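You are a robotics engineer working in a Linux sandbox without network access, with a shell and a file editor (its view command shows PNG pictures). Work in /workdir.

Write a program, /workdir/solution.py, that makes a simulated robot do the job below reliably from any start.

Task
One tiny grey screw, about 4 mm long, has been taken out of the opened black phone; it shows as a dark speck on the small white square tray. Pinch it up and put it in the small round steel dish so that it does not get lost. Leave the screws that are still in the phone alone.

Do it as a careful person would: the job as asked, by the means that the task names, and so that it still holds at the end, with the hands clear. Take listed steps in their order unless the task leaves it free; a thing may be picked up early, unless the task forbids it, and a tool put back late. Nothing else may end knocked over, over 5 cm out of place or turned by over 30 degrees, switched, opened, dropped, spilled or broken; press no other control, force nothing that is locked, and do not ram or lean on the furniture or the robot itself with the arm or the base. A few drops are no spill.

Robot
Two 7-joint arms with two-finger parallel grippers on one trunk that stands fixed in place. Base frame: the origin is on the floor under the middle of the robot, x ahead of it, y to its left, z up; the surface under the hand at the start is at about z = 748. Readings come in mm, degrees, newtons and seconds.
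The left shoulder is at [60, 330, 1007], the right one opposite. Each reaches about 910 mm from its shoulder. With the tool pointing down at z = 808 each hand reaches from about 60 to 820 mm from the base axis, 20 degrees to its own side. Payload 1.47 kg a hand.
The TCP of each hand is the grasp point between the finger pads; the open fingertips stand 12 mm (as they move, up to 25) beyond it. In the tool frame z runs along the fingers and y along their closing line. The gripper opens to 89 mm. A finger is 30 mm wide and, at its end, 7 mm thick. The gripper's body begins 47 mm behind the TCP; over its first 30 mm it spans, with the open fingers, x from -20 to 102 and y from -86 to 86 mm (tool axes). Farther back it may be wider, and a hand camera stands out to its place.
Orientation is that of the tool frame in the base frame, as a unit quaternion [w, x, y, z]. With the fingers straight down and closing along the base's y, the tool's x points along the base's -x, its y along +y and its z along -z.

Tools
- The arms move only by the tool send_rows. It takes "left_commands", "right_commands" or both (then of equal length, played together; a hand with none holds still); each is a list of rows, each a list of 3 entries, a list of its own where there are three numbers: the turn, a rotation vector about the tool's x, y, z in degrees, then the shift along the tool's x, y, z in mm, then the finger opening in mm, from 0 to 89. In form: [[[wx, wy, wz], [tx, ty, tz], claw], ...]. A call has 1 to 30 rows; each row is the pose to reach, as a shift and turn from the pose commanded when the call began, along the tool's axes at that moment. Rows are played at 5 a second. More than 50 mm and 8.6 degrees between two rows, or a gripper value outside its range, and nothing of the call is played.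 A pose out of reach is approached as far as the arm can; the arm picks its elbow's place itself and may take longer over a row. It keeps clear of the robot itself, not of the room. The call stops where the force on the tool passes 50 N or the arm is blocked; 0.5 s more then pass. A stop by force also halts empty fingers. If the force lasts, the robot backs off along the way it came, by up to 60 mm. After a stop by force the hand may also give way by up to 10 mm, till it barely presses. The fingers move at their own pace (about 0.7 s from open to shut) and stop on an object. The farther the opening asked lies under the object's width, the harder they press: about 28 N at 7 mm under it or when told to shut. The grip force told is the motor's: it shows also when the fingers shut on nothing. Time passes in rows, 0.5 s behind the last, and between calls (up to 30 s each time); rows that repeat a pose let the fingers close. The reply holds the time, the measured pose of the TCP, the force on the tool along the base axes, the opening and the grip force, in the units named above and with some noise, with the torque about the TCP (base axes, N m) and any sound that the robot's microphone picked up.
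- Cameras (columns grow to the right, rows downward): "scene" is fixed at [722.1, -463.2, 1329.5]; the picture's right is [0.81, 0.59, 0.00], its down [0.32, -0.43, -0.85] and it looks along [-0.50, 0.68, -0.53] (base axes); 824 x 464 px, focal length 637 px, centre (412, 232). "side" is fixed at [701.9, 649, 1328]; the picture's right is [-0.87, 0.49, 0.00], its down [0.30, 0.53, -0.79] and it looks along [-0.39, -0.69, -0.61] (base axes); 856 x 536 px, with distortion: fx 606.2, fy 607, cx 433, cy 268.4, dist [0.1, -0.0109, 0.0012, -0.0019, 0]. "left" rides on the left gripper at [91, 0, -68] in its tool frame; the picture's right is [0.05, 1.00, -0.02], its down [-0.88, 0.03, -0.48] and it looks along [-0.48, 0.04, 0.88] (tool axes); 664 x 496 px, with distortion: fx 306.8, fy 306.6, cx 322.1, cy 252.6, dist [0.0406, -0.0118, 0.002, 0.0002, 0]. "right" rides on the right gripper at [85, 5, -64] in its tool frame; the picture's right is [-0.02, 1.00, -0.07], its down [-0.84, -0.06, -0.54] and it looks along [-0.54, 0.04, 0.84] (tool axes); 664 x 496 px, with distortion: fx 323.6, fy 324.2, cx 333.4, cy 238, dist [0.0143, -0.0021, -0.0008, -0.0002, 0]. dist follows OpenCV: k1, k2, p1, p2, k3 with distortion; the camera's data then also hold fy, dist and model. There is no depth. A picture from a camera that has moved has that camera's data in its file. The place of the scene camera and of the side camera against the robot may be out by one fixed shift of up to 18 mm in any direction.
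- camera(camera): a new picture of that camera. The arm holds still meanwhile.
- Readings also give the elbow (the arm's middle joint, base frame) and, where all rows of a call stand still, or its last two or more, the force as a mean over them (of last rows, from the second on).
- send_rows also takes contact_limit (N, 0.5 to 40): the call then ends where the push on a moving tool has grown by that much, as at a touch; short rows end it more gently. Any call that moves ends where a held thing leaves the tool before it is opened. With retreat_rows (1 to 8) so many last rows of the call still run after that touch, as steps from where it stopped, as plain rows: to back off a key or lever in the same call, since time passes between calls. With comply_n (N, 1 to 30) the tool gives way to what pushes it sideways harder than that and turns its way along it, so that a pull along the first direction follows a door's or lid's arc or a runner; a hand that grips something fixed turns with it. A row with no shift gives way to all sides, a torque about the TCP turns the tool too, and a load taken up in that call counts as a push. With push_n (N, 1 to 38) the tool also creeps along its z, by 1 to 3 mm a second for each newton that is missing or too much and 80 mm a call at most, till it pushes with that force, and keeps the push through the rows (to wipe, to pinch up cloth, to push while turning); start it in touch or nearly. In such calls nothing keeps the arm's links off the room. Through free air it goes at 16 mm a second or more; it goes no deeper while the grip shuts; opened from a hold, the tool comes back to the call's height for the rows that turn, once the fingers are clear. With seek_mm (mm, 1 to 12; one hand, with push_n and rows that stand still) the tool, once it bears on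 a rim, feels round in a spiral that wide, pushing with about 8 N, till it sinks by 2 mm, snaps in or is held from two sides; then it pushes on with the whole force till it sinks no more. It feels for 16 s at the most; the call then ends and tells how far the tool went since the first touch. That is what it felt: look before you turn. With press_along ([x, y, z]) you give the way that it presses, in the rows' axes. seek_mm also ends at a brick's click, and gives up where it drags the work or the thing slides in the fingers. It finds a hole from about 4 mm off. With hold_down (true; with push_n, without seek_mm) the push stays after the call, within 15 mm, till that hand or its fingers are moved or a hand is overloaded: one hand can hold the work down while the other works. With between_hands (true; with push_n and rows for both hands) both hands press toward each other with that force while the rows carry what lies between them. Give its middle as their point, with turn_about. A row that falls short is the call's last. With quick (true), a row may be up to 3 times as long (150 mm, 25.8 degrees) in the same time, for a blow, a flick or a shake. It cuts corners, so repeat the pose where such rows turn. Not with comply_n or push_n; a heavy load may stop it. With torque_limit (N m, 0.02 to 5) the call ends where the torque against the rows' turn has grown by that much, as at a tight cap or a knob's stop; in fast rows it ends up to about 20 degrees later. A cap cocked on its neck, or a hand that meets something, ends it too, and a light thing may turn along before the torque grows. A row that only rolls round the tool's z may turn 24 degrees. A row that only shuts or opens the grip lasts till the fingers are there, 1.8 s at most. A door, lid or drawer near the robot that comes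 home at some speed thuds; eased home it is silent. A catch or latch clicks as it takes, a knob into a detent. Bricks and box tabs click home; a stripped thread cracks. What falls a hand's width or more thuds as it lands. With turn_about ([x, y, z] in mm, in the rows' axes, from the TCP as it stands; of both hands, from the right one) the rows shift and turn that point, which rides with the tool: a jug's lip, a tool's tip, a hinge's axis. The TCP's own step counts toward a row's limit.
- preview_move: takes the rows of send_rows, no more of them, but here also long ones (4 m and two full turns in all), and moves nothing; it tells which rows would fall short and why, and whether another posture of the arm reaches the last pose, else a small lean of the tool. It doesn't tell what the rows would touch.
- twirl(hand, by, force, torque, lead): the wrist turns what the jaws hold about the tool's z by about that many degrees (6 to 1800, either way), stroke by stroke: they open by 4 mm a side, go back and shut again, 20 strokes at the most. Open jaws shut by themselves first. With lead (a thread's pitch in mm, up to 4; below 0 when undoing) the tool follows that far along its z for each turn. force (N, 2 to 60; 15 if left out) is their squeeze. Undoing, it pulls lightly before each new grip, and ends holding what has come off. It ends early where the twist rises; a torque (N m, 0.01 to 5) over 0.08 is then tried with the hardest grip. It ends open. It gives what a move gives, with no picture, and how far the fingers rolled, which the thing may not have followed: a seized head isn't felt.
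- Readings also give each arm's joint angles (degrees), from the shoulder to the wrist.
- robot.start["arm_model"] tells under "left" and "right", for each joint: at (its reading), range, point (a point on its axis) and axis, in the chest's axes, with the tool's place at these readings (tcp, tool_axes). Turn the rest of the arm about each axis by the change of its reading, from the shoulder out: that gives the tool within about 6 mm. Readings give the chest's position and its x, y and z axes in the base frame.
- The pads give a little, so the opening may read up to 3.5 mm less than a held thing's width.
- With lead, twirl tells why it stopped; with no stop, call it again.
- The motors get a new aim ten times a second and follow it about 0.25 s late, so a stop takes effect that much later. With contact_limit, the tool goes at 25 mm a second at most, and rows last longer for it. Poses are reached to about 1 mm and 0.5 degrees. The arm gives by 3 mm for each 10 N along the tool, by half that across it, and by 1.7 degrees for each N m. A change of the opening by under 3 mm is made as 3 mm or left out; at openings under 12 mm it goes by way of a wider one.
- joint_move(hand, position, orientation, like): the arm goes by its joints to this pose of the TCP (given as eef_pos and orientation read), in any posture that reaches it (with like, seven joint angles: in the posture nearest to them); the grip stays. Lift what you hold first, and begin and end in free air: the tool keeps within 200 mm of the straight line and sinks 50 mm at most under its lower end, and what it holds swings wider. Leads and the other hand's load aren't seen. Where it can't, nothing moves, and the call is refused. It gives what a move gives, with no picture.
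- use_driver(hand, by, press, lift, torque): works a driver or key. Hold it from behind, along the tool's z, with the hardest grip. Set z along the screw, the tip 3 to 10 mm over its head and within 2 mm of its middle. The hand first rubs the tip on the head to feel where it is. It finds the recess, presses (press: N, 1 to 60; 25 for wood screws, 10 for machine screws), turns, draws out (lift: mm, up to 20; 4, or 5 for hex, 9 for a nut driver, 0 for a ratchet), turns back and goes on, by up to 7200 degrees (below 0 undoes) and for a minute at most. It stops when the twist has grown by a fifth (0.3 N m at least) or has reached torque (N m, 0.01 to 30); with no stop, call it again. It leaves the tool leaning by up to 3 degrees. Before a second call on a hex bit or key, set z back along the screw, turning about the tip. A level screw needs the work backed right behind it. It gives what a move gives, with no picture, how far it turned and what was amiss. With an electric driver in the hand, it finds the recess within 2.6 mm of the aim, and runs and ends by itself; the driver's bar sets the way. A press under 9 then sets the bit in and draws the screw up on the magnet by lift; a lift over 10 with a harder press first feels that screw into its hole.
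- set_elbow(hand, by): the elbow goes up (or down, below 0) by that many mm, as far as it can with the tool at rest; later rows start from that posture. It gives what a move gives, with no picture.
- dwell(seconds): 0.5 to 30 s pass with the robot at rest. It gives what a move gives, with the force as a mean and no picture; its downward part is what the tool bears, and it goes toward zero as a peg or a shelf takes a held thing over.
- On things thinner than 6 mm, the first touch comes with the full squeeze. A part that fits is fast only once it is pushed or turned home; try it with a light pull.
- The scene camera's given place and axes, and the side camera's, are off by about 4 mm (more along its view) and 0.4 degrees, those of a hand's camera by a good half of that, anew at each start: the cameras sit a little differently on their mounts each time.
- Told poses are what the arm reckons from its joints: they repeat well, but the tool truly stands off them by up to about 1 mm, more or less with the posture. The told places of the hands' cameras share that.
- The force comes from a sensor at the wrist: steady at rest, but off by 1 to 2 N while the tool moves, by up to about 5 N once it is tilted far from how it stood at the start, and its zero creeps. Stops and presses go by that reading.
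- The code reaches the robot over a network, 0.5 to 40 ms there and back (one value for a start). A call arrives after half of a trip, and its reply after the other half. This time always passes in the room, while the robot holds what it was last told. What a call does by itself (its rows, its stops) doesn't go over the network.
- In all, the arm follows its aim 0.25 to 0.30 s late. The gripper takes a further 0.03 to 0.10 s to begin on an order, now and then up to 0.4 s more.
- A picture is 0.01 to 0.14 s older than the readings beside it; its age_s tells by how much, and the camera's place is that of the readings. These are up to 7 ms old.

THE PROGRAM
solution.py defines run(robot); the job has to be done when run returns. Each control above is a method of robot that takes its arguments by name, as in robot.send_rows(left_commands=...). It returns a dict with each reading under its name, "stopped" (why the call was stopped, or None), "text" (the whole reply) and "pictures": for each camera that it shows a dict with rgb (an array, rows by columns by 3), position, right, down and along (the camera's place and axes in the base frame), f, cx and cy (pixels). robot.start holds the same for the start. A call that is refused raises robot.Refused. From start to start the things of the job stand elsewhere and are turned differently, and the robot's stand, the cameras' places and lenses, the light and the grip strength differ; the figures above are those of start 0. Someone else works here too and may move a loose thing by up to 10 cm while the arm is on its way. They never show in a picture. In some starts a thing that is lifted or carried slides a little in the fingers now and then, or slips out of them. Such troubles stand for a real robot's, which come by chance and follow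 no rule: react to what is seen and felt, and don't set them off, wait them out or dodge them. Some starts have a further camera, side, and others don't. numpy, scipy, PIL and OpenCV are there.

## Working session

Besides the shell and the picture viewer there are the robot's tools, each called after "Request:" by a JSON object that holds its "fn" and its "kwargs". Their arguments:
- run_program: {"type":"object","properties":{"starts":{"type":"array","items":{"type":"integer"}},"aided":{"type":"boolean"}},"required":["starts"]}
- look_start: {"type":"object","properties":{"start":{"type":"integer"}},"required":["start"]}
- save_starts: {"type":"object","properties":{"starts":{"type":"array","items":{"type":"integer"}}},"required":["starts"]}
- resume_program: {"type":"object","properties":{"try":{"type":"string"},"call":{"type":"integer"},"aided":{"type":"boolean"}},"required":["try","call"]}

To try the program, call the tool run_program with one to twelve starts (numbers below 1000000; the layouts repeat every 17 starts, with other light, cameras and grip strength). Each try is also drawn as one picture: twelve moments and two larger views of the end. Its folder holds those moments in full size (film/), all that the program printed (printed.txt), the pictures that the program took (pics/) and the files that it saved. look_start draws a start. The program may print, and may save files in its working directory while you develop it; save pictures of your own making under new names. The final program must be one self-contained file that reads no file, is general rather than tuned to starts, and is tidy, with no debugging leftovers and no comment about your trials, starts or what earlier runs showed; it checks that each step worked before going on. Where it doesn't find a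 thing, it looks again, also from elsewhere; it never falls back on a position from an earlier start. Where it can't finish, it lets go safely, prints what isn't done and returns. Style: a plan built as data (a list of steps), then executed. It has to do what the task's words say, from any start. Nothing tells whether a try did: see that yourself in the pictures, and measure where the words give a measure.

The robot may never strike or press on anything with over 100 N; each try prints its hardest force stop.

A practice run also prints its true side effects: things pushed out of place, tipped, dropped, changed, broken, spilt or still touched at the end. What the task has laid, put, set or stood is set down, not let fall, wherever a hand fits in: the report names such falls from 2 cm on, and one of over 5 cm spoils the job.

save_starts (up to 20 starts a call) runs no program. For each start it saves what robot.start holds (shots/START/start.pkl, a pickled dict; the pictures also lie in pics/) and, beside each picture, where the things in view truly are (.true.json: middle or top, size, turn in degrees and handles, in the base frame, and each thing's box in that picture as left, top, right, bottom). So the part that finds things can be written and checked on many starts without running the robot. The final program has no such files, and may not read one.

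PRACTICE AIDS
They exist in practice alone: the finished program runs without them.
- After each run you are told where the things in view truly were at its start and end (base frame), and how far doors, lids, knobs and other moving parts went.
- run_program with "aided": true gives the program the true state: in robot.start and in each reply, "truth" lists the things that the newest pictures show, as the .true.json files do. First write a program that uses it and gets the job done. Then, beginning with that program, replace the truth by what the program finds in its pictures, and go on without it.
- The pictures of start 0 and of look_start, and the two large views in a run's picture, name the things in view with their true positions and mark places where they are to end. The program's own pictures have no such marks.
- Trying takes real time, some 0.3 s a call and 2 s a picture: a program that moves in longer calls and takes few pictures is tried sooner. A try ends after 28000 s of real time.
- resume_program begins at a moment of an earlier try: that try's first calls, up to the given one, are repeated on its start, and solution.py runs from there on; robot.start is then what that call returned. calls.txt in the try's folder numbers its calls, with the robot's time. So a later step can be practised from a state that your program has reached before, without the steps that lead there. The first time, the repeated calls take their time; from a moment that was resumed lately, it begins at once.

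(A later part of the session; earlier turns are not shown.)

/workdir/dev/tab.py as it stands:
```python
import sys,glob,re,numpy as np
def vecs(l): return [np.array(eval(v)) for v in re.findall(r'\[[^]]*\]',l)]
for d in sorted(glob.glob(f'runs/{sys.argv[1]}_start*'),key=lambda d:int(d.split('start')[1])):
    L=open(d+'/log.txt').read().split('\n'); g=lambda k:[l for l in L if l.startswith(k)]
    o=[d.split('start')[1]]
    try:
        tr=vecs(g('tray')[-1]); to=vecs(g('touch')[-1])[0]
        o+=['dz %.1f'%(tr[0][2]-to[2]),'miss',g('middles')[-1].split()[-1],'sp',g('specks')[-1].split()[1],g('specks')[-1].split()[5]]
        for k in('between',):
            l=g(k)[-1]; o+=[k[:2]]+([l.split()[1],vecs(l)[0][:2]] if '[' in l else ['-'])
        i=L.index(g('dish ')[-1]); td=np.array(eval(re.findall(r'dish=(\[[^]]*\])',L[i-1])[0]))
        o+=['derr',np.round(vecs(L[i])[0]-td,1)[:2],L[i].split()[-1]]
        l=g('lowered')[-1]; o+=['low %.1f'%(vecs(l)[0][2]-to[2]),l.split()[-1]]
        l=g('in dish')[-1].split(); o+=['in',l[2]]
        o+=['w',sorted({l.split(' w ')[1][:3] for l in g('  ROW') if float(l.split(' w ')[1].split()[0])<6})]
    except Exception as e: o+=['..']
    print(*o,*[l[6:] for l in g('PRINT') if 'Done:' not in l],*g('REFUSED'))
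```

Request:
{"fn": "run_program", "kwargs": {"starts": [2,15,16,23,24,20,101,102,103,104,105,106], "aided": true}}

```text
start 2: the program ran to its end; ended at 48 s after 36 calls; force stops 0; side effects: none; picture: runs/018_start2/film.png
truly, at the start (base frame, mm): screw dish middle [534.0, 31.0, 763.0], turned 71.0 degrees; battery tray middle [417.0, 117.0, 756.0], turned 88.0 degrees; bottle cap middle [574.0, 472.0, 891.0], turned 83.0 degrees; wrist strap middle [622.0, -185.0, 764.0], its own corners [[694.0, -200.0, 763.0], [695.0, -180.0, 763.0], [695.0, -180.0, 762.0], [694.0, -200.0, 762.0]], 54% lying open; wrist strap middle [634.0, -164.0, 763.0], its own corners [[696.0, -193.0, 759.0], [702.0, -173.0, 759.0], [702.0, -173.0, 757.0], [696.0, -193.0, 757.0]], 61% lying open; key tag middle [642.0, -193.0, 758.0], turned to -0.3 degrees (shut -85.0, open 85.0); back cover middle [659.0, -67.0, 760.0], turned -143.0 degrees; phone middle [545.0, -373.0, 795.0], turned 152.0 degrees; distilled water bottle middle [574.0, 472.0, 825.0], turned 83.0 degrees; phone middle [555.0, -378.0, 796.0], turned 152.0 degrees; phone middle [565.0, -377.0, 796.0], turned 152.0 degrees; phone middle [574.0, -381.0, 796.0], turned 152.0 degrees; phone frame middle [584.0, -381.0, 796.0], turned 152.0 degrees; key ring middle [706.0, -190.0, 758.0], turned 84.0 degrees; phone middle [596.0, -380.0, 792.0], turned 152.0 degrees; phone middle [606.0, -375.0, 791.0], turned 152.0 degrees
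truly, at the end (base frame, mm): loose screw middle [532.0, 30.0, 762.0], turned 88.0 degrees; screw dish middle [534.0, 31.0, 763.0], turned 71.0 degrees; battery tray middle [417.0, 117.0, 756.0], turned 88.0 degrees; back cover middle [659.0, -67.0, 760.0], turned -143.0 degrees; swivel cap middle [678.0, 129.0, 763.0], turned to 0.0 degrees (shut 0.0, open 360.0); black screwdriver middle [715.0, 67.0, 763.0], turned -60.0 degrees; wrist strap middle [634.0, -164.0, 763.0], its own corners [[696.0, -193.0, 759.0], [702.0, -173.0, 759.0], [702.0, -173.0, 757.0], [696.0, -193.0, 757.0]], 61% lying open; long brush middle [697.0, 176.0, 762.0], turned 7.0 degrees; wrist strap middle [622.0, -185.0, 764.0], its own corners [[694.0, -200.0, 763.0], [695.0, -180.0, 763.0], [695.0, -180.0, 762.0], [694.0, -200.0, 762.0]], 54% lying open; key tag middle [642.0, -193.0, 758.0], turned to -0.3 degrees (shut -85.0, open 85.0); orange screwdriver middle [662.0, 243.0, 762.0], turned 157.0 degrees; key ring middle [706.0, -190.0, 758.0], turned 84.0 degrees; blue star screwdriver middle [696.0, 257.0, 762.0], turned 178.0 degrees; phone middle [545.0, -373.0, 795.0], turned 152.0 degrees; phone middle [555.0, -378.0, 796.0], turned 152.0 degrees; phone middle [565.0, -377.0, 796.0], turned 152.0 degrees
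truly, parts that move: key tag turns from -85 (shut) to 85 (open) degrees: -0.3 at the start, -0.3 to -0.3 on the way, -0.3 at the end; swivel cap turns from 0 (shut) to 360 (open) degrees: 0 at the start, 0 to 0 on the way, 0 at the end; swivel cap turns from 0 (shut) to 360 (open) degrees: 0 at the start, 0 to 0 on the way, 0 at the end; swivel cap turns from 0 (shut) to 360 (open) degrees: -0 at the start, -0 to -0 on the way, -0 at the end; swivel cap turns from 0 (shut) to 360 (open) degrees: 0 at the start, 0 to 0 on the way, 0 at the end; tweezer leg turns from 0 (shut) to 4 (open) degrees: -0 at the start, -0 to -0 on the way, -0 at the end
Done: the screw is in the dish.

start 15: the program ran to its end; ended at 52 s after 36 calls; force stops 0; side effects: none; picture: runs/018_start15/film.png
truly, at the start (base frame, mm): screw dish middle [711.0, 107.0, 751.0], turned -118.0 degrees; bottle cap middle [540.0, 519.0, 880.0], turned 101.0 degrees; distilled water bottle middle [540.0, 519.0, 813.0], turned 101.0 degrees; battery tray middle [469.0, 70.0, 745.0], turned 92.0 degrees; phone middle [644.0, -315.0, 784.0], turned 142.0 degrees; phone middle [652.0, -322.0, 785.0], turned 142.0 degrees; wrist strap middle [695.0, -166.0, 753.0], its own corners [[768.0, -176.0, 752.0], [767.0, -156.0, 752.0], [767.0, -156.0, 750.0], [768.0, -176.0, 750.0]], 54% lying open; phone middle [661.0, -325.0, 784.0], turned 137.0 degrees; wrist strap middle [705.0, -144.0, 751.0], its own corners [[769.0, -169.0, 747.0], [773.0, -148.0, 747.0], [773.0, -148.0, 746.0], [769.0, -169.0, 746.0]], 61% lying open; phone middle [669.0, -331.0, 785.0], turned 125.0 degrees; phone frame middle [678.0, -335.0, 784.0], turned 123.0 degrees; key tag middle [715.0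, -173.0, 746.0], turned to -0.3 degrees (shut -85.0, open 85.0); phone middle [689.0, -337.0, 781.0], turned 139.0 degrees; blue star screwdriver middle [714.0, 313.0, 751.0], turned 176.0 degrees; back cover middle [722.0, -46.0, 749.0], turned -139.0 degrees; phone middle [700.0, -336.0, 779.0], turned 139.0 degrees
truly, at the end (base frame, mm): loose screw middle [710.0, 106.0, 750.0], turned 161.0 degrees; screw dish middle [711.0, 107.0, 751.0], turned -118.0 degrees; long brush middle [732.0, 171.0, 750.0], turned 10.0 degrees; black screwdriver middle [793.0, 62.0, 752.0], turned -108.0 degrees; swivel cap middle [816.0, 131.0, 752.0], turned to 0.0 degrees (shut 0.0, open 360.0); back cover middle [722.0, -46.0, 749.0], turned -139.0 degrees; orange screwdriver middle [714.0, 260.0, 750.0], turned -176.0 degrees; tweezer leg middle [890.0, 138.0, 749.0], turned to -0.0 degrees (shut 0.0, open 4.0); blue cross screwdriver middle [722.0, 294.0, 751.0], turned -178.0 degrees; phone battery middle [879.0, 1.0, 751.0], turned -34.0 degrees; swivel cap middle [783.0, 296.0, 751.0], turned to -0.0 degrees (shut 0.0, open 360.0); open phone middle [886.0, 11.0, 748.0], turned -34.0 degrees; speaker cover middle [849.0, -43.0, 751.0], turned -34.0 degrees; blue star screwdriver middle [714.0, 313.0, 751.0], turned 176.0 degrees; board cover middle [913.0, 50.0, 752.0], turned -34.0 degrees; swivel cap middle [774.0, 310.0, 751.0], turned to 0.0 degrees (shut 0.0, open 360.0)
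truly, parts that move: key tag turns from -85 (shut) to 85 (open) degrees: -0.3 at the start, -0.3 to -0.3 on the way, -0.3 at the end; swivel cap turns from 0 (shut) to 360 (open) degrees: 0 at the start, 0 to 0 on the way, 0 at the end; swivel cap turns from 0 (shut) to 360 (open) degrees: 0 at the start, 0 to 0 on the way, 0 at the end; swivel cap turns from 0 (shut) to 360 (open) degrees: -0 at the start, -0 to -0 on the way, -0 at the end; swivel cap turns from 0 (shut) to 360 (open) degrees: 0 at the start, 0 to 0 on the way, 0 at the end; tweezer leg turns from 0 (shut) to 4 (open) degrees: -0 at the start, -0 to -0 on the way, -0 at the end
Done: the screw is in the dish.

start 16: the program ran to its end; ended at 49 s after 36 calls; force stops 0; side effects: none; picture: runs/018_start16/film.png
truly, at the start (base frame, mm): screw dish middle [684.0, 33.0, 754.0], turned 106.0 degrees; phone middle [595.0, -393.0, 786.0], turned 142.0 degrees; phone middle [604.0, -400.0, 787.0], turned 142.0 degrees; phone middle [613.0, -403.0, 787.0], turned 142.0 degrees; phone middle [621.0, -409.0, 787.0], turned 142.0 degrees; phone frame middle [631.0, -413.0, 786.0], turned 142.0 degrees; phone middle [644.0, -415.0, 783.0], turned 142.0 degrees; battery tray middle [432.0, -170.0, 747.0], turned 89.0 degrees; wrist strap middle [648.0, -234.0, 755.0], its own corners [[720.0, -248.0, 754.0], [720.0, -228.0, 754.0], [720.0, -228.0, 752.0], [720.0, -248.0, 752.0]], 54% lying open; phone middle [656.0, -414.0, 782.0], turned 141.0 degrees; phone middle [660.0, -422.0, 788.0], turned 141.0 degrees; wrist strap middle [659.0, -212.0, 753.0], its own corners [[721.0, -241.0, 749.0], [727.0, -220.0, 749.0], [727.0, -220.0, 748.0], [721.0, -241.0, 748.0]],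 61% lying open; key tag middle [667.0, -241.0, 748.0], turned to -0.3 degrees (shut -85.0, open 85.0); phone middle [670.0, -430.0, 786.0], turned 142.0 degrees; phone middle [688.0, -422.0, 787.0], turned 142.0 degrees; phone middle [690.0, -439.0, 787.0], turned 141.0 degrees
truly, at the end (base frame, mm): loose screw middle [681.0, 33.0, 753.0], turned 115.0 degrees; screw dish middle [684.0, 33.0, 754.0], turned 106.0 degrees; black screwdriver middle [758.0, 1.0, 754.0], turned -95.0 degrees; swivel cap middle [764.0, 73.0, 754.0], turned to 0.0 degrees (shut 0.0, open 360.0); long brush middle [699.0, 144.0, 752.0], turned -2.0 degrees; back cover middle [682.0, -115.0, 751.0], turned -142.0 degrees; orange screwdriver middle [681.0, 194.0, 753.0], turned 177.0 degrees; blue star screwdriver middle [714.0, 210.0, 753.0], turned 179.0 degrees; tweezer leg middle [873.0, 77.0, 752.0], turned to -0.0 degrees (shut 0.0, open 4.0); tweezers middle [879.0, 71.0, 748.0], turned -26.0 degrees; swivel cap middle [775.0, 209.0, 753.0], turned to 0.0 degrees (shut 0.0, open 360.0); board cover middle [875.0, -33.0, 754.0], turned -19.0 degrees; blue cross screwdriver middle [691.0, 239.0, 753.0], turned 177.0 degrees; open phone middle [860.0, -78.0, 750.0], turned -19.0 degrees; phone battery middle [856.0, -90.0, 753.0], turned -19.0 degrees; swivel cap middle [751.0, 236.0, 753.0], turned to -0.0 degrees (shut 0.0, open 360.0)
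truly, parts that move: key tag turns from -85 (shut) to 85 (open) degrees: -0.3 at the start, -0.3 to -0.3 on the way, -0.3 at the end; swivel cap turns from 0 (shut) to 360 (open) degrees: 0 at the start, 0 to 0 on the way, 0 at the end; swivel cap turns from 0 (shut) to 360 (open) degrees: 0 at the start, 0 to 0 on the way, 0 at the end; tweezer leg turns from 0 (shut) to 4 (open) degrees: -0 at the start, -0 to -0 on the way, -0 at the end; swivel cap turns from 0 (shut) to 360 (open) degrees: 0 at the start, 0 to 0 on the way, 0 at the end; swivel cap turns from 0 (shut) to 360 (open) degrees: -0 at the start, -0 to -0 on the way, -0 at the end
Done: the screw is in the dish.

start 23: the program ran to its end; ended at 52 s after 35 calls; force stops 0; side effects: none; picture: runs/018_start23/film.png
truly, at the start (base frame, mm): screw dish middle [653.0, 105.0, 760.0], turned 83.0 degrees; battery tray middle [458.0, -254.0, 754.0], turned 92.0 degrees; phone middle [693.0, -262.0, 793.0], turned 97.0 degrees; phone middle [696.0, -272.0, 794.0], turned 97.0 degrees; phone middle [702.0, -280.0, 794.0], turned 97.0 degrees; phone middle [705.0, -289.0, 794.0], turned 97.0 degrees; phone frame middle [711.0, -297.0, 794.0], turned 97.0 degrees; phone middle [720.0, -306.0, 790.0], turned 97.0 degrees; phone middle [729.0, -321.0, 795.0], turned 97.0 degrees; phone middle [731.0, -311.0, 789.0], turned 97.0 degrees; phone screen middle [733.0, -325.0, 792.0], turned 96.0 degrees; phone middle [733.0, -333.0, 793.0], turned 97.0 degrees; wrist strap middle [671.0, -156.0, 762.0], its own corners [[744.0, -166.0, 761.0], [743.0, -146.0, 761.0], [743.0, -146.0, 759.0], [744.0, -166.0, 759.0]], 54% lying open; glitter phone middle [760.0, -385.0, 837.0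], turned 118.0 degrees; phone middle [745.0, -351.0, 794.0], turned 97.0 degrees; phone middle [752.0, -336.0, 794.0], turned 97.0 degrees
truly, at the end (base frame, mm): screw dish middle [653.0, 105.0, 760.0], turned 83.0 degrees; black screwdriver middle [754.0, 112.0, 761.0], turned -102.0 degrees; long brush middle [716.0, 210.0, 759.0], turned 12.0 degrees; swivel cap middle [769.0, 182.0, 761.0], turned to 0.0 degrees (shut 0.0, open 360.0); back cover middle [698.0, -36.0, 758.0], turned -139.0 degrees; orange screwdriver middle [700.0, 260.0, 760.0], turned -178.0 degrees; board cover middle [832.0, 45.0, 761.0], turned 40.0 degrees; blue star screwdriver middle [708.0, 291.0, 760.0], turned -177.0 degrees; swivel cap middle [769.0, 293.0, 760.0], turned to 0.0 degrees (shut 0.0, open 360.0); bottle cap middle [554.0, 532.0, 889.0], turned 92.0 degrees; open phone middle [863.0, 9.0, 757.0], turned 40.0 degrees; tweezer leg middle [880.0, 143.0, 759.0], turned to -0.0 degrees (shut 0.0, open 4.0); blue cross screwdriver middle [709.0, 323.0, 760.0], turned -156.0 degrees; tweezers middle [889.0, 142.0, 755.0], turned 14.0 degrees; wrist strap middle [681.0, -134.0, 760.0], its own corners [[745.0, -159.0, 756.0], [749.0, -138.0, 756.0], [749.0, -138.0, 755.0], [745.0, -159.0, 755.0]], 61% lying open; phone battery middle [871.0, 0.0, 760.0], turned 40.0 degrees
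truly, parts that move: key tag turns from -85 (shut) to 85 (open) degrees: -0.3 at the start, -0.3 to -0.3 on the way, -0.3 at the end; swivel cap turns from 0 (shut) to 360 (open) degrees: 0 at the start, 0 to 0 on the way, 0 at the end; swivel cap turns from 0 (shut) to 360 (open) degrees: 0 at the start, 0 to 0 on the way, 0 at the end; tweezer leg turns from 0 (shut) to 4 (open) degrees: -0 at the start, -0 to -0 on the way, -0 at the end
Done: the screw is in the dish.

start 24: the program ran to its end; ended at 50 s after 36 calls; force stops 0; side effects: none; picture: runs/018_start24/film.png
truly, at the start (base frame, mm): screw dish middle [751.0, -18.0, 758.0], turned 142.0 degrees; battery tray middle [587.0, -14.0, 752.0], turned 93.0 degrees; wrist strap middle [820.0, -287.0, 759.0], its own corners [[893.0, -295.0, 758.0], [892.0, -275.0, 758.0], [892.0, -275.0, 757.0], [893.0, -295.0, 757.0]], 54% lying open; wrist strap middle [830.0, -264.0, 758.0], its own corners [[894.0, -288.0, 754.0], [898.0, -267.0, 754.0], [898.0, -267.0, 752.0], [894.0, -288.0, 752.0]], 61% lying open; phone middle [781.0, -448.0, 790.0], turned 131.0 degrees; phone middle [788.0, -455.0, 791.0], turned 131.0 degrees; bottle cap middle [725.0, 370.0, 886.0], turned 70.0 degrees; key tag middle [840.0, -292.0, 753.0], turned to -0.3 degrees (shut -85.0, open 85.0); phone middle [798.0, -458.0, 791.0], turned 125.0 degrees; back cover middle [845.0, -165.0, 755.0], turned -138.0 degrees; phone middle [805.0, -465.0, 791.0], turned 114.0 degrees; phone frame middle [814.0, -468.0, 790.0], turned 113.0 degrees; distilled water bottle middle [725.0, 370.0, 820.0], turned 70.0 degrees; phone middle [825.0, -470.0, 787.0], turned 127.0 degrees; phone middle [837.0, -470.0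, 786.0], turned 127.0 degrees; phone middle [841.0, -478.0, 792.0], turned 125.0 degrees
truly, at the end (base frame, mm): screw dish middle [750.0, -18.0, 758.0], turned 143.0 degrees; swivel cap middle [845.0, 41.0, 758.0], turned to 0.0 degrees (shut 0.0, open 360.0); black screwdriver middle [891.0, -15.0, 758.0], turned -51.0 degrees; battery tray middle [587.0, -13.0, 752.0], turned 93.0 degrees; long brush middle [859.0, 80.0, 757.0], turned 13.0 degrees; back cover middle [845.0, -165.0, 755.0], turned -138.0 degrees; orange screwdriver middle [841.0, 148.0, 757.0], turned 178.0 degrees; blue cross screwdriver middle [795.0, 183.0, 757.0], turned -175.0 degrees; blue star screwdriver middle [850.0, 161.0, 757.0], turned -176.0 degrees; cameras drawer middle [427.0, 598.0, 821.0], slid to 0.0 (shut 0.0, open 90.0); swivel cap middle [856.0, 188.0, 757.0], turned to -0.0 degrees (shut 0.0, open 360.0); swivel cap middle [911.0, 165.0, 757.0], turned to 0.0 degrees (shut 0.0, open 360.0); wrist strap middle [830.0, -264.0, 758.0], its own corners [[894.0, -288.0, 754.0], [898.0, -267.0, 754.0], [898.0, -267.0, 752.0], [894.0, -288.0, 752.0]], 61% lying open; batteries drawer middle [543.0, 605.0, 873.0], slid to 0.0 (shut 0.0, open 90.0); tweezer leg middle [999.0, 37.0, 756.0], turned to -0.0 degrees (shut 0.0, open 4.0); tweezers middle [1007.0, 35.0, 752.0], turned 7.0 degrees
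truly, parts that move: key tag turns from -85 (shut) to 85 (open) degrees: -0.3 at the start, -0.3 to -0.3 on the way, -0.3 at the end; cameras drawer slides from 0 (shut) to 90 (open) mm: 0 at the start, 0 to 0 on the way, 0 at the end; batteries drawer slides from 0 (shut) to 90 (open) mm: 0 at the start, 0 to 0 on the way, 0 at the end; keys drawer slides from 0 (shut) to 90 (open) mm: 0 at the start, 0 to 0 on the way, 0 at the end; boards drawer slides from 0 (shut) to 90 (open) mm: 0 at the start, 0 to 0 on the way, 0 at the end; speakers drawer slides from 0 (shut) to 90 (open) mm: 0 at the start, 0 to 0 on the way, 0 at the end; swivel cap turns from 0 (shut) to 360 (open) degrees: 0 at the start, 0 to 0 on the way, 0 at the end; swivel cap turns from 0 (shut) to 360 (open) degrees: 0 at the start, 0 to 0 on the way, 0 at the end
Done: the screw is in the dish.

start 20: the program ran to its end; ended at 52 s after 36 calls; force stops 0; side effects: none; picture: runs/018_start20/film.png
truly, at the start (base frame, mm): screw dish middle [787.0, 92.0, 765.0], turned -55.0 degrees; battery tray middle [465.0, -121.0, 758.0], turned 97.0 degrees; bottle cap middle [568.0, 477.0, 893.0], turned 64.0 degrees; distilled water bottle middle [568.0, 477.0, 827.0], turned 64.0 degrees
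truly, at the end (base frame, mm): loose screw middle [779.0, 96.0, 763.0], turned 123.0 degrees; screw dish middle [785.0, 94.0, 765.0], turned -58.0 degrees; black screwdriver middle [883.0, 102.0, 765.0], turned -72.0 degrees; swivel cap middle [861.0, 171.0, 765.0], turned to 0.0 degrees (shut 0.0, open 360.0); long brush middle [834.0, 196.0, 763.0], turned 4.0 degrees; orange screwdriver middle [769.0, 235.0, 764.0], turned -165.0 degrees; back cover middle [809.0, -59.0, 762.0], turned -134.0 degrees; tweezer leg middle [952.0, 150.0, 763.0], turned to -0.0 degrees (shut 0.0, open 4.0); tweezers middle [960.0, 148.0, 759.0], turned 4.0 degrees; blue star screwdriver middle [787.0, 276.0, 764.0], turned -160.0 degrees; speaker cover middle [940.0, -35.0, 764.0], turned -40.0 degrees; blue cross screwdriver middle [752.0, 291.0, 764.0], turned -134.0 degrees; phone battery middle [974.0, 6.0, 764.0], turned -40.0 degrees; swivel cap middle [844.0, 297.0, 764.0], turned to 0.0 degrees (shut 0.0, open 360.0); open phone middle [982.0, 15.0, 761.0], turned -40.0 degrees; paint brush middle [961.0, 265.0, 764.0], turned -169.0 degrees
truly, parts that move: key tag turns from -85 (shut) to 85 (open) degrees: -0.3 at the start, -0.3 to -0.3 on the way, -0.3 at the end; swivel cap turns from 0 (shut) to 360 (open) degrees: 0 at the start, 0 to 0 on the way, 0 at the end; tweezer leg turns from 0 (shut) to 4 (open) degrees: -0 at the start, -0 to -0 on the way, -0 at the end; swivel cap turns from 0 (shut) to 360 (open) degrees: 0 at the start, 0 to 0 on the way, 0 at the end
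Done: the screw is in the dish.

start 101: the program ran to its end; ended at 50 s after 36 calls; force stops 0; side effects: none; picture: runs/018_start101/film.png
truly, at the start (base frame, mm): screw dish middle [684.0, 33.0, 754.0], turned 106.0 degrees; battery tray middle [432.0, -170.0, 747.0], turned 89.0 degrees; phone middle [595.0, -393.0, 786.0], turned 142.0 degrees; phone middle [604.0, -400.0, 787.0], turned 142.0 degrees; wrist strap middle [648.0, -234.0, 755.0], its own corners [[720.0, -248.0, 754.0], [720.0, -228.0, 754.0], [720.0, -228.0, 752.0], [720.0, -248.0, 752.0]], 54% lying open; phone middle [613.0, -403.0, 787.0], turned 142.0 degrees; wrist strap middle [659.0, -212.0, 753.0], its own corners [[721.0, -241.0, 749.0], [727.0, -220.0, 749.0], [727.0, -220.0, 748.0], [721.0, -241.0, 748.0]], 61% lying open; phone middle [621.0, -409.0, 787.0], turned 142.0 degrees; key tag middle [667.0, -241.0, 748.0], turned to -0.3 degrees (shut -85.0, open 85.0); phone frame middle [631.0, -413.0, 786.0], turned 142.0 degrees; bottle cap middle [548.0, 446.0, 882.0], turned 146.0 degrees; phone middle [644.0, -415.0, 783.0], turned 142.0 degrees; phone middle [656.0, -414.0, 782.0], turned 141.0 degrees; back cover middle [682.0, -115.0, 751.0], turned -142.0 degrees; phone middle [660.0, -422.0, 788.0], turned 141.0 degrees; phone screen middle [665.0, -424.0, 784.0], turned 141.0 degrees
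truly, at the end (base frame, mm): loose screw middle [677.0, 33.0, 753.0], turned 112.0 degrees; screw dish middle [684.0, 33.0, 754.0], turned 106.0 degrees; black screwdriver middle [758.0, 1.0, 754.0], turned -95.0 degrees; swivel cap middle [764.0, 73.0, 754.0], turned to 0.0 degrees (shut 0.0, open 360.0); long brush middle [699.0, 144.0, 752.0], turned -2.0 degrees; back cover middle [682.0, -115.0, 751.0], turned -142.0 degrees; orange screwdriver middle [681.0, 194.0, 753.0], turned 177.0 degrees; blue star screwdriver middle [714.0, 210.0, 753.0], turned 179.0 degrees; tweezer leg middle [873.0, 77.0, 752.0], turned to -0.0 degrees (shut 0.0, open 4.0); tweezers middle [879.0, 71.0, 748.0], turned -26.0 degrees; swivel cap middle [775.0, 209.0, 753.0], turned to 0.0 degrees (shut 0.0, open 360.0); board cover middle [875.0, -33.0, 754.0], turned -19.0 degrees; blue cross screwdriver middle [691.0, 239.0, 753.0], turned 177.0 degrees; open phone middle [860.0, -78.0, 750.0], turned -19.0 degrees; phone battery middle [856.0, -90.0, 753.0], turned -19.0 degrees; swivel cap middle [751.0, 236.0, 753.0], turned to -0.0 degrees (shut 0.0, open 360.0)
truly, parts that move: key tag turns from -85 (shut) to 85 (open) degrees: -0.3 at the start, -0.3 to -0.3 on the way, -0.3 at the end; swivel cap turns from 0 (shut) to 360 (open) degrees: 0 at the start, 0 to 0 on the way, 0 at the end; swivel cap turns from 0 (shut) to 360 (open) degrees: 0 at the start, 0 to 0 on the way, 0 at the end; tweezer leg turns from 0 (shut) to 4 (open) degrees: -0 at the start, -0 to -0 on the way, -0 at the end; swivel cap turns from 0 (shut) to 360 (open) degrees: 0 at the start, 0 to 0 on the way, 0 at the end; swivel cap turns from 0 (shut) to 360 (open) degrees: -0 at the start, -0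 to -0 on the way, -0 at the end
Done: the screw is in the dish.

start 102: the program ran to its end; ended at 57 s after 36 calls; force stops 0; side effects: none; picture: runs/018_start102/film.png
truly, at the start (base frame, mm): screw dish middle [573.0, 278.0, 755.0], turned 82.0 degrees; bottle cap middle [607.0, 471.0, 884.0], turned 141.0 degrees; battery tray middle [322.0, -83.0, 749.0], turned 89.0 degrees; distilled water bottle middle [607.0, 471.0, 817.0], turned 141.0 degrees; wrist strap middle [627.0, -187.0, 757.0], its own corners [[699.0, -201.0, 756.0], [700.0, -181.0, 756.0], [700.0, -181.0, 754.0], [699.0, -201.0, 754.0]], 54% lying open; wrist strap middle [638.0, -166.0, 755.0], its own corners [[700.0, -194.0, 751.0], [706.0, -174.0, 751.0], [706.0, -174.0, 750.0], [700.0, -194.0, 750.0]], 61% lying open; back cover middle [662.0, -69.0, 753.0], turned -142.0 degrees; key tag middle [646.0, -195.0, 750.0], turned to -0.3 degrees (shut -85.0, open 85.0); blue cross screwdriver middle [684.0, 298.0, 755.0], turned 142.0 degrees; blue star screwdriver middle [674.0, 229.0, 755.0], turned 173.0 degrees; batteries drawer middle [424.0, 724.0, 870.0], slid to 0.0 (shut 0.0, open 90.0)
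truly, at the end (base frame, mm): loose screw middle [571.0, 277.0, 754.0], turned 135.0 degrees; screw dish middle [573.0, 278.0, 755.0], turned 82.0 degrees; blue cross screwdriver middle [684.0, 298.0, 755.0], turned 142.0 degrees; blue star screwdriver middle [674.0, 229.0, 755.0], turned 173.0 degrees; bottle cap middle [607.0, 471.0, 884.0], turned 141.0 degrees; orange screwdriver middle [683.0, 244.0, 754.0], turned 173.0 degrees; swivel cap middle [733.0, 260.0, 755.0], turned to -0.0 degrees (shut 0.0, open 360.0); distilled water bottle middle [607.0, 471.0, 817.0], turned 141.0 degrees; long brush middle [696.0, 175.0, 754.0], turned 8.0 degrees; swivel cap middle [734.0, 221.0, 755.0], turned to 0.0 degrees (shut 0.0, open 360.0); swivel cap middle [761.0, 145.0, 756.0], turned to 0.0 degrees (shut 0.0, open 360.0); black screwdriver middle [721.0, 85.0, 756.0], turned -123.0 degrees; paint brush middle [857.0, 230.0, 755.0], turned -177.0 degrees; antistatic brush middle [880.0, 302.0, 754.0], turned 179.0 degrees; paper tray door middle [888.0, 352.0, 811.0], turned to 0.0 degrees (shut 0.0, open 88.0); start key middle [645.0, 586.0, 787.0], slid to -0.0 (shut 0.0, open 2.0)
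truly, parts that move: key tag turns from -85 (shut) to 85 (open) degrees: -0.3 at the start, -0.3 to -0.3 on the way, -0.3 at the end; batteries drawer slides from 0 (shut) to 90 (open) mm: 0 at the start, 0 to 0 on the way, 0 at the end; swivel cap turns from 0 (shut) to 360 (open) degrees: -0 at the start, -0 to -0 on the way, -0 at the end; swivel cap turns from 0 (shut) to 360 (open) degrees: 0 at the start, 0 to 0 on the way, 0 at the end; swivel cap turns from 0 (shut) to 360 (open) degrees: 0 at the start, 0 to 0 on the way, 0 at the end; start key slides from 0 (shut) to 2 (open) mm: -0 at the start, -0 to -0 on the way, -0 at the end; paper tray door turns from 0 (shut) to 88 (open) degrees: 0 at the start, 0 to 0 on the way, 0 at the end
Done: the screw is in the dish.

start 103: the program ran to its end; ended at 50 s after 36 calls; force stops 0; side effects: none; picture: runs/018_start103/film.png
truly, at the start (base frame, mm): screw dish middle [619.0, -47.0, 765.0], turned -149.0 degrees; battery tray middle [359.0, -59.0, 759.0], turned 96.0 degrees; phone middle [676.0, -287.0, 798.0], turned 141.0 degrees; phone middle [684.0, -293.0, 799.0], turned 141.0 degrees; phone middle [694.0, -295.0, 798.0], turned 139.0 degrees; phone middle [701.0, -302.0, 799.0], turned 135.0 degrees; back cover middle [725.0, 1.0, 762.0], turned -135.0 degrees; long brush middle [728.0, 247.0, 764.0], turned 15.0 degrees; phone frame middle [711.0, -304.0, 798.0], turned 139.0 degrees; orange screwdriver middle [708.0, 293.0, 764.0], turned -168.0 degrees; blue cross screwdriver middle [693.0, 339.0, 765.0], turned -176.0 degrees; phone middle [723.0, -306.0, 795.0], turned 139.0 degrees; wrist strap middle [706.0, -121.0, 767.0], its own corners [[779.0, -125.0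, 766.0], [777.0, -106.0, 765.0], [777.0, -106.0, 764.0], [779.0, -125.0, 764.0]], 54% lying open; swivel cap middle [773.0, 213.0, 766.0], turned to 0.0 degrees (shut 0.0, open 360.0); black screwdriver middle [788.0, 142.0, 766.0], turned -78.0 degrees; phone middle [734.0, -304.0, 793.0], turned 139.0 degrees
truly, at the end (base frame, mm): screw dish middle [620.0, -47.0, 765.0], turned -148.0 degrees; wrist strap middle [714.0, -98.0, 765.0], its own corners [[780.0, -118.0, 761.0], [783.0, -97.0, 761.0], [783.0, -97.0, 760.0], [780.0, -118.0, 760.0]], 61% lying open; wrist strap middle [706.0, -121.0, 767.0], its own corners [[779.0, -125.0, 766.0], [777.0, -106.0, 765.0], [777.0, -106.0, 764.0], [779.0, -125.0, 764.0]], 54% lying open; back cover middle [725.0, 1.0, 762.0], turned -135.0 degrees; key tag middle [726.0, -125.0, 760.0], turned to -0.3 degrees (shut -85.0, open 85.0); key ring middle [789.0, -113.0, 761.0], turned 92.0 degrees; bottle cap middle [548.0, 559.0, 894.0], turned 96.0 degrees; phone middle [676.0, -287.0, 798.0], turned 141.0 degrees; phone middle [684.0, -293.0, 799.0], turned 141.0 degrees; phone middle [694.0, -295.0, 798.0], turned 139.0 degrees; phone middle [701.0, -302.0, 799.0], turned 135.0 degrees; phone frame middle [711.0, -304.0, 798.0], turned 139.0 degrees; black screwdriver middle [788.0, 142.0, 766.0], turned -78.0 degrees; battery tray middle [359.0, -59.0, 759.0], turned 96.0 degrees; phone middle [723.0, -306.0, 795.0], turned 139.0 degrees; volume key middle [850.0, -176.0, 762.0], slid to -0.0 (shut 0.0, open 1.0)
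truly, parts that move: swivel cap turns from 0 (shut) to 360 (open) degrees: 0 at the start, 0 to 0 on the way, 0 at the end; swabs drawer slides from 0 (shut) to 90 (open) mm: -0 at the start, -0 to -0 on the way, -0 at the end; batteries drawer slides from 0 (shut) to 90 (open) mm: 0 at the start, 0 to 0 on the way, 0 at the end; cameras drawer slides from 0 (shut) to 90 (open) mm: 0 at the start, 0 to 0 on the way, 0 at the end; boards drawer slides from 0 (shut) to 90 (open) mm: 0 at the start, 0 to 0 on the way, 0 at the end; keys drawer slides from 0 (shut) to 90 (open) mm: 0 at the start, 0 to 0 on the way, 0 at the end; speakers drawer slides from 0 (shut) to 90 (open) mm: 0 at the start, 0 to 0 on the way, 0 at the end; key tag turns from -85 (shut) to 85 (open) degrees: -0.3 at the start, -0.3 to -0.3 on the way, -0.3 at the end
Done: the screw is in the dish.

start 104: the program ran to its end; ended at 50 s after 36 calls; force stops 0; side effects: none; picture: runs/018_start104/film.png
truly, at the start (base frame, mm): screw dish middle [534.0, 31.0, 763.0], turned 71.0 degrees; battery tray middle [417.0, 117.0, 756.0], turned 88.0 degrees; bottle cap middle [574.0, 472.0, 891.0], turned 83.0 degrees; distilled water bottle middle [574.0, 472.0, 825.0], turned 83.0 degrees; orange screwdriver middle [662.0, 243.0, 762.0], turned 157.0 degrees; wrist strap middle [622.0, -185.0, 764.0], its own corners [[694.0, -200.0, 763.0], [695.0, -180.0, 763.0], [695.0, -180.0, 762.0], [694.0, -200.0, 762.0]], 54% lying open; swivel cap middle [678.0, 129.0, 763.0], turned to 0.0 degrees (shut 0.0, open 360.0); wrist strap middle [634.0, -164.0, 763.0], its own corners [[696.0, -193.0, 759.0], [702.0, -173.0, 759.0], [702.0, -173.0, 757.0], [696.0, -193.0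, 757.0]], 61% lying open; blue cross screwdriver middle [672.0, 309.0, 762.0], turned 180.0 degrees; blue star screwdriver middle [696.0, 257.0, 762.0], turned 178.0 degrees; back cover middle [659.0, -67.0, 760.0], turned -143.0 degrees; long brush middle [697.0, 176.0, 762.0], turned 7.0 degrees; key tag middle [642.0, -193.0, 758.0], turned to -0.3 degrees (shut -85.0, open 85.0); phone middle [545.0, -373.0, 795.0], turned 152.0 degrees; black screwdriver middle [715.0, 67.0, 763.0], turned -60.0 degrees; phone middle [555.0, -378.0, 796.0], turned 152.0 degrees
truly, at the end (base frame, mm): loose screw middle [532.0, 33.0, 761.0], turned 138.0 degrees; screw dish middle [534.0, 31.0, 763.0], turned 71.0 degrees; battery tray middle [417.0, 117.0, 756.0], turned 88.0 degrees; back cover middle [659.0, -67.0, 760.0], turned -143.0 degrees; swivel cap middle [678.0, 129.0, 763.0], turned to 0.0 degrees (shut 0.0, open 360.0); black screwdriver middle [715.0, 67.0, 763.0], turned -60.0 degrees; wrist strap middle [634.0, -164.0, 763.0], its own corners [[696.0, -193.0, 759.0], [702.0, -173.0, 759.0], [702.0, -173.0, 757.0], [696.0, -193.0, 757.0]], 61% lying open; long brush middle [697.0, 176.0, 762.0], turned 7.0 degrees; wrist strap middle [622.0, -185.0, 764.0], its own corners [[694.0, -200.0, 763.0], [695.0, -180.0, 763.0], [695.0, -180.0, 762.0], [694.0, -200.0, 762.0]], 54% lying open; key tag middle [642.0, -193.0, 758.0], turned to -0.3 degrees (shut -85.0, open 85.0); orange screwdriver middle [662.0, 243.0, 762.0], turned 157.0 degrees; tweezer leg middle [778.0, 126.0, 761.0], turned to -0.0 degrees (shut 0.0, open 4.0); tweezers middle [787.0, 127.0, 757.0], turned 28.0 degrees; key ring middle [706.0, -190.0, 758.0], turned 84.0 degrees; chain link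 middle [682.0, -207.0, 758.0], turned to 0.1 degrees (shut -85.0, open 85.0); blue star screwdriver middle [696.0, 257.0, 762.0], turned 178.0 degrees
truly, parts that move: swivel cap turns from 0 (shut) to 360 (open) degrees: 0 at the start, 0 to 0 on the way, 0 at the end; key tag turns from -85 (shut) to 85 (open) degrees: -0.3 at the start, -0.3 to -0.3 on the way, -0.3 at the end; tweezer leg turns from 0 (shut) to 4 (open) degrees: -0 at the start, -0 to -0 on the way, -0 at the end; swivel cap turns from 0 (shut) to 360 (open) degrees: 0 at the start, 0 to 0 on the way, 0 at the end; swivel cap turns from 0 (shut) to 360 (open) degrees: -0 at the start, -0 to -0 on the way, -0 at the end; swivel cap turns from 0 (shut) to 360 (open) degrees: 0 at the start, 0 to 0 on the way, 0 at the end; chain link turns from -85 (shut) to 85 (open) degrees: 0.1 at the start, 0.1 to 0.1 on the way, 0.1 at the end
Done: the screw is in the dish.

start 105: the program ran to its end; ended at 116 s after 93 calls; force stops 0; side effects: none; picture: runs/018_start105/film.png
truly, at the start (base frame, mm): screw dish middle [787.0, 92.0, 765.0], turned -55.0 degrees; battery tray middle [465.0, -121.0, 758.0], turned 97.0 degrees; bottle cap middle [568.0, 477.0, 893.0], turned 64.0 degrees; distilled water bottle middle [568.0, 477.0, 827.0], turned 64.0 degrees; blue cross screwdriver middle [752.0, 291.0, 764.0], turned -134.0 degrees; orange screwdriver middle [769.0, 235.0, 764.0], turned -165.0 degrees; blue star screwdriver middle [787.0, 276.0, 764.0], turned -160.0 degrees
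truly, at the end (base frame, mm): loose screw middle [469.0, -151.0, 759.0], turned 62.0 degrees; screw dish middle [787.0, 92.0, 765.0], turned -55.0 degrees; battery tray middle [467.0, -123.0, 758.0], turned 98.0 degrees; wrist strap middle [791.0, -181.0, 766.0], its own corners [[865.0, -185.0, 765.0], [863.0, -165.0, 765.0], [863.0, -165.0, 763.0], [865.0, -185.0, 763.0]], 54% lying open; wrist strap middle [800.0, -158.0, 764.0], its own corners [[865.0, -178.0, 760.0], [868.0, -156.0, 760.0], [868.0, -157.0, 759.0], [865.0, -178.0, 759.0]], 61% lying open; phone middle [765.0, -314.0, 797.0], turned 136.0 degrees; phone middle [772.0, -322.0, 798.0], turned 136.0 degrees; key tag middle [812.0, -185.0, 759.0], turned to -0.3 degrees (shut -85.0, open 85.0); back cover middle [809.0, -59.0, 762.0], turned -134.0 degrees; phone middle [782.0, -326.0, 798.0], turned 136.0 degrees; phone middle [789.0, -333.0, 798.0], turned 136.0 degrees; phone frame middle [798.0, -338.0, 799.0], turned 136.0 degrees; phone middle [810.0, -341.0, 794.0], turned 136.0 degrees; phone middle [821.0, -342.0, 793.0], turned 136.0 degrees; phone middle [824.0, -351.0, 799.0], turned 136.0 degrees; key ring middle [875.0, -172.0, 760.0], turned 93.0 degrees
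truly, parts that move: key tag turns from -85 (shut) to 85 (open) degrees: -0.3 at the start, -0.3 to -0.3 on the way, -0.3 at the end
pinch it up: the pinch missed
pinch it up: the pinch missed
pinch it up: the pinch missed
pinch it up: the pinch missed
find the screw: the screw is not to be seen
Not done: find the screw, pinch it up, carry it over the dish, lower it into the dish, let go, see that it is in the dish

start 106: the program ran to its end; ended at 48 s after 36 calls; force stops 0; side effects: none; picture: runs/018_start106/film.png
truly, at the start (base frame, mm): screw dish middle [637.0, 114.0, 750.0], turned -35.0 degrees; wrist strap middle [697.0, -149.0, 752.0], its own corners [[771.0, -153.0, 751.0], [769.0, -134.0, 751.0], [769.0, -134.0, 749.0], [771.0, -153.0, 749.0]], 54% lying open; wrist strap middle [706.0, -126.0, 750.0], its own corners [[771.0, -146.0, 746.0], [774.0, -125.0, 746.0], [774.0, -125.0, 745.0], [771.0, -147.0, 745.0]], 61% lying open; key tag middle [718.0, -154.0, 745.0], turned to -0.3 degrees (shut -85.0, open 85.0); battery tray middle [467.0, -37.0, 744.0], turned 96.0 degrees; glitter phone middle [785.0, -352.0, 827.0], turned -127.0 degrees; phone middle [755.0, -348.0, 782.0], turned -138.0 degrees; phone middle [742.0, -380.0, 784.0], turned -138.0 degrees; phone middle [756.0, -359.0, 785.0], turned -106.0 degrees; phone middle [753.0, -366.0, 780.0], turned -138.0 degrees; phone middle [765.0, -344.0, 780.0], turned -138.0 degrees; phone middle [774.0, -340.0, 783.0], turned -138.0 degrees; phone middle [784.0, -325.0, 785.0], turned -106.0 degrees; phone middle [780.0, -333.0, 782.0], turned -138.0 degrees; phone middle [729.0, -410.0, 779.0], turned -138.0 degrees; phone middle [738.0, -407.0, 785.0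], turned -138.0 degrees
truly, at the end (base frame, mm): loose screw middle [634.0, 114.0, 750.0], turned 117.0 degrees; screw dish middle [637.0, 114.0, 750.0], turned -35.0 degrees; swivel cap middle [747.0, 159.0, 751.0], turned to 0.0 degrees (shut 0.0, open 360.0); black screwdriver middle [774.0, 92.0, 751.0], turned -68.0 degrees; long brush middle [718.0, 219.0, 749.0], turned 15.0 degrees; back cover middle [716.0, -27.0, 748.0], turned -135.0 degrees; orange screwdriver middle [692.0, 268.0, 750.0], turned -165.0 degrees; blue star screwdriver middle [705.0, 299.0, 750.0], turned -174.0 degrees; swivel cap middle [765.0, 306.0, 750.0], turned to 0.0 degrees (shut 0.0, open 360.0); battery tray middle [467.0, -37.0, 744.0], turned 96.0 degrees; blue cross screwdriver middle [698.0, 351.0, 750.0], turned -180.0 degrees; wrist strap middle [706.0, -126.0, 750.0], its own corners [[771.0, -146.0, 746.0], [774.0, -125.0, 746.0], [774.0, -125.0, 745.0], [771.0, -147.0, 745.0]], 61% lying open; open phone middle [877.0, 35.0, 747.0], turned -1.0 degrees; swivel cap middle [759.0, 351.0, 750.0], turned to -0.0 degrees (shut 0.0, open 360.0); wrist strap middle [697.0, -149.0, 752.0], its own corners [[771.0, -153.0, 751.0], [769.0, -134.0, 751.0], [769.0, -134.0, 749.0], [771.0, -153.0, 749.0]], 54% lying open; tweezer leg middle [896.0, 203.0, 749.0], turned to -0.0 degrees (shut 0.0, open 4.0)
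truly, parts that move: key tag turns from -85 (shut) to 85 (open) degrees: -0.3 at the start, -0.3 to -0.3 on the way, -0.3 at the end; swivel cap turns from 0 (shut) to 360 (open) degrees: 0 at the start, 0 to 0 on the way, 0 at the end; power key slides from 0 (shut) to 1 (open) mm: -0 at the start, -0 to -0 on the way, -0 at the end; swivel cap turns from 0 (shut) to 360 (open) degrees: 0 at the start, 0 to 0 on the way, 0 at the end; swivel cap turns from 0 (shut) to 360 (open) degrees: 0 at the start, 0 to 0 on the way, 0 at the end; swivel cap turns from 0 (shut) to 360 (open) degrees: -0 at the start, -0 to -0 on the way, -0 at the end; tweezer leg turns from 0 (shut) to 4 (open) degrees: -0 at the start, -0 to -0 on the way, -0 at the end
Done: the screw is in the dish.
```

```bash
cd /workdir && python dev/tab.py 018
```

```text
2 dz 2.6 miss 0.35 sp 0.29 1.38 be 0.13 [ 4.9 -0.1] derr [-0.6 -0.6] 0.72 low 4.0 0.57 in 0.39 w ['2.4']
15 dz 4.3 miss 0.41 sp 0.16 1.26 be 0.33 [6.1 0.2] derr [-0.6 -1.6] 0.69 low 3.5 0.56 in 0.50 w ['2.2']
16 dz 0.2 miss 0.28 sp 0.33 1.23 be 0.41 [ 4.4 -1.3] derr [ 1.4 -1.6] 0.75 low 3.6 0.60 in 0.53 w ['2.4']
20 dz -0.5 miss 0.49 sp 0.37 1.37 be 0.48 [ 4.3 -0.3] derr [ 1.4 -0.6] 0.71 low 3.8 0.49 in 0.79 w ['2.3']
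23 dz 0.4 miss 0.17 sp 0.37 1.40 be 0.35 [ 4.6 -0.4] derr [0.7 0.7] 0.79 low 3.6 0.56 in 0.94 w ['2.3']
24 dz 2.3 miss 0.12 sp 0.27 1.61 be 0.06 [ 4.  -0.4] derr [ 0.4 -1.6] 0.76 low 3.4 0.54 in 0.78 w ['2.4']
101 dz -1.1 miss 0.27 sp 0.31 1.30 be 0.35 [5.3 0.5] derr [1.4 0.4] 0.73 low 3.7 0.58 in 0.63 w ['2.4']
102 dz 2.3 miss 0.08 sp 0.33 1.15 be 0.28 [ 5.7 -0.6] derr [0.4 0.4] 0.62 low 4.0 0.53 in 0.50 w ['2.3']
103 dz 1.9 miss 0.15 sp 0.23 1.59 be 0.11 [5.3 0.8] derr [1.4 0.4] 0.63 low 3.7 0.56 in 0.45 w ['2.4']
104 dz 2.7 miss 0.39 sp 0.19 1.56 be 0.10 [ 6.8 -1.5] derr [0.4 0.4] 0.72 low 4.0 0.58 in 0.53 w ['2.4']
105 dz 3.4 miss 0.27 sp 0.06 2.24 be 0.37 [ 3.6 -1.1] .. pinch it up: the pinch missed pinch it up: the pinch missed pinch it up: the pinch missed pinch it up: the pinch missed find the screw: the screw is not to be seen Not done: find the screw, pinch it up, carry it over the dish, lower it into the dish, let go, see that it is in the dish
106 dz 1.1 miss 0.25 sp 0.28 1.22 be 0.30 [4.3 0.1] derr [ 0.4 -0.6] 0.67 low 4.3 0.58 in 0.43 w ['2.4']
```

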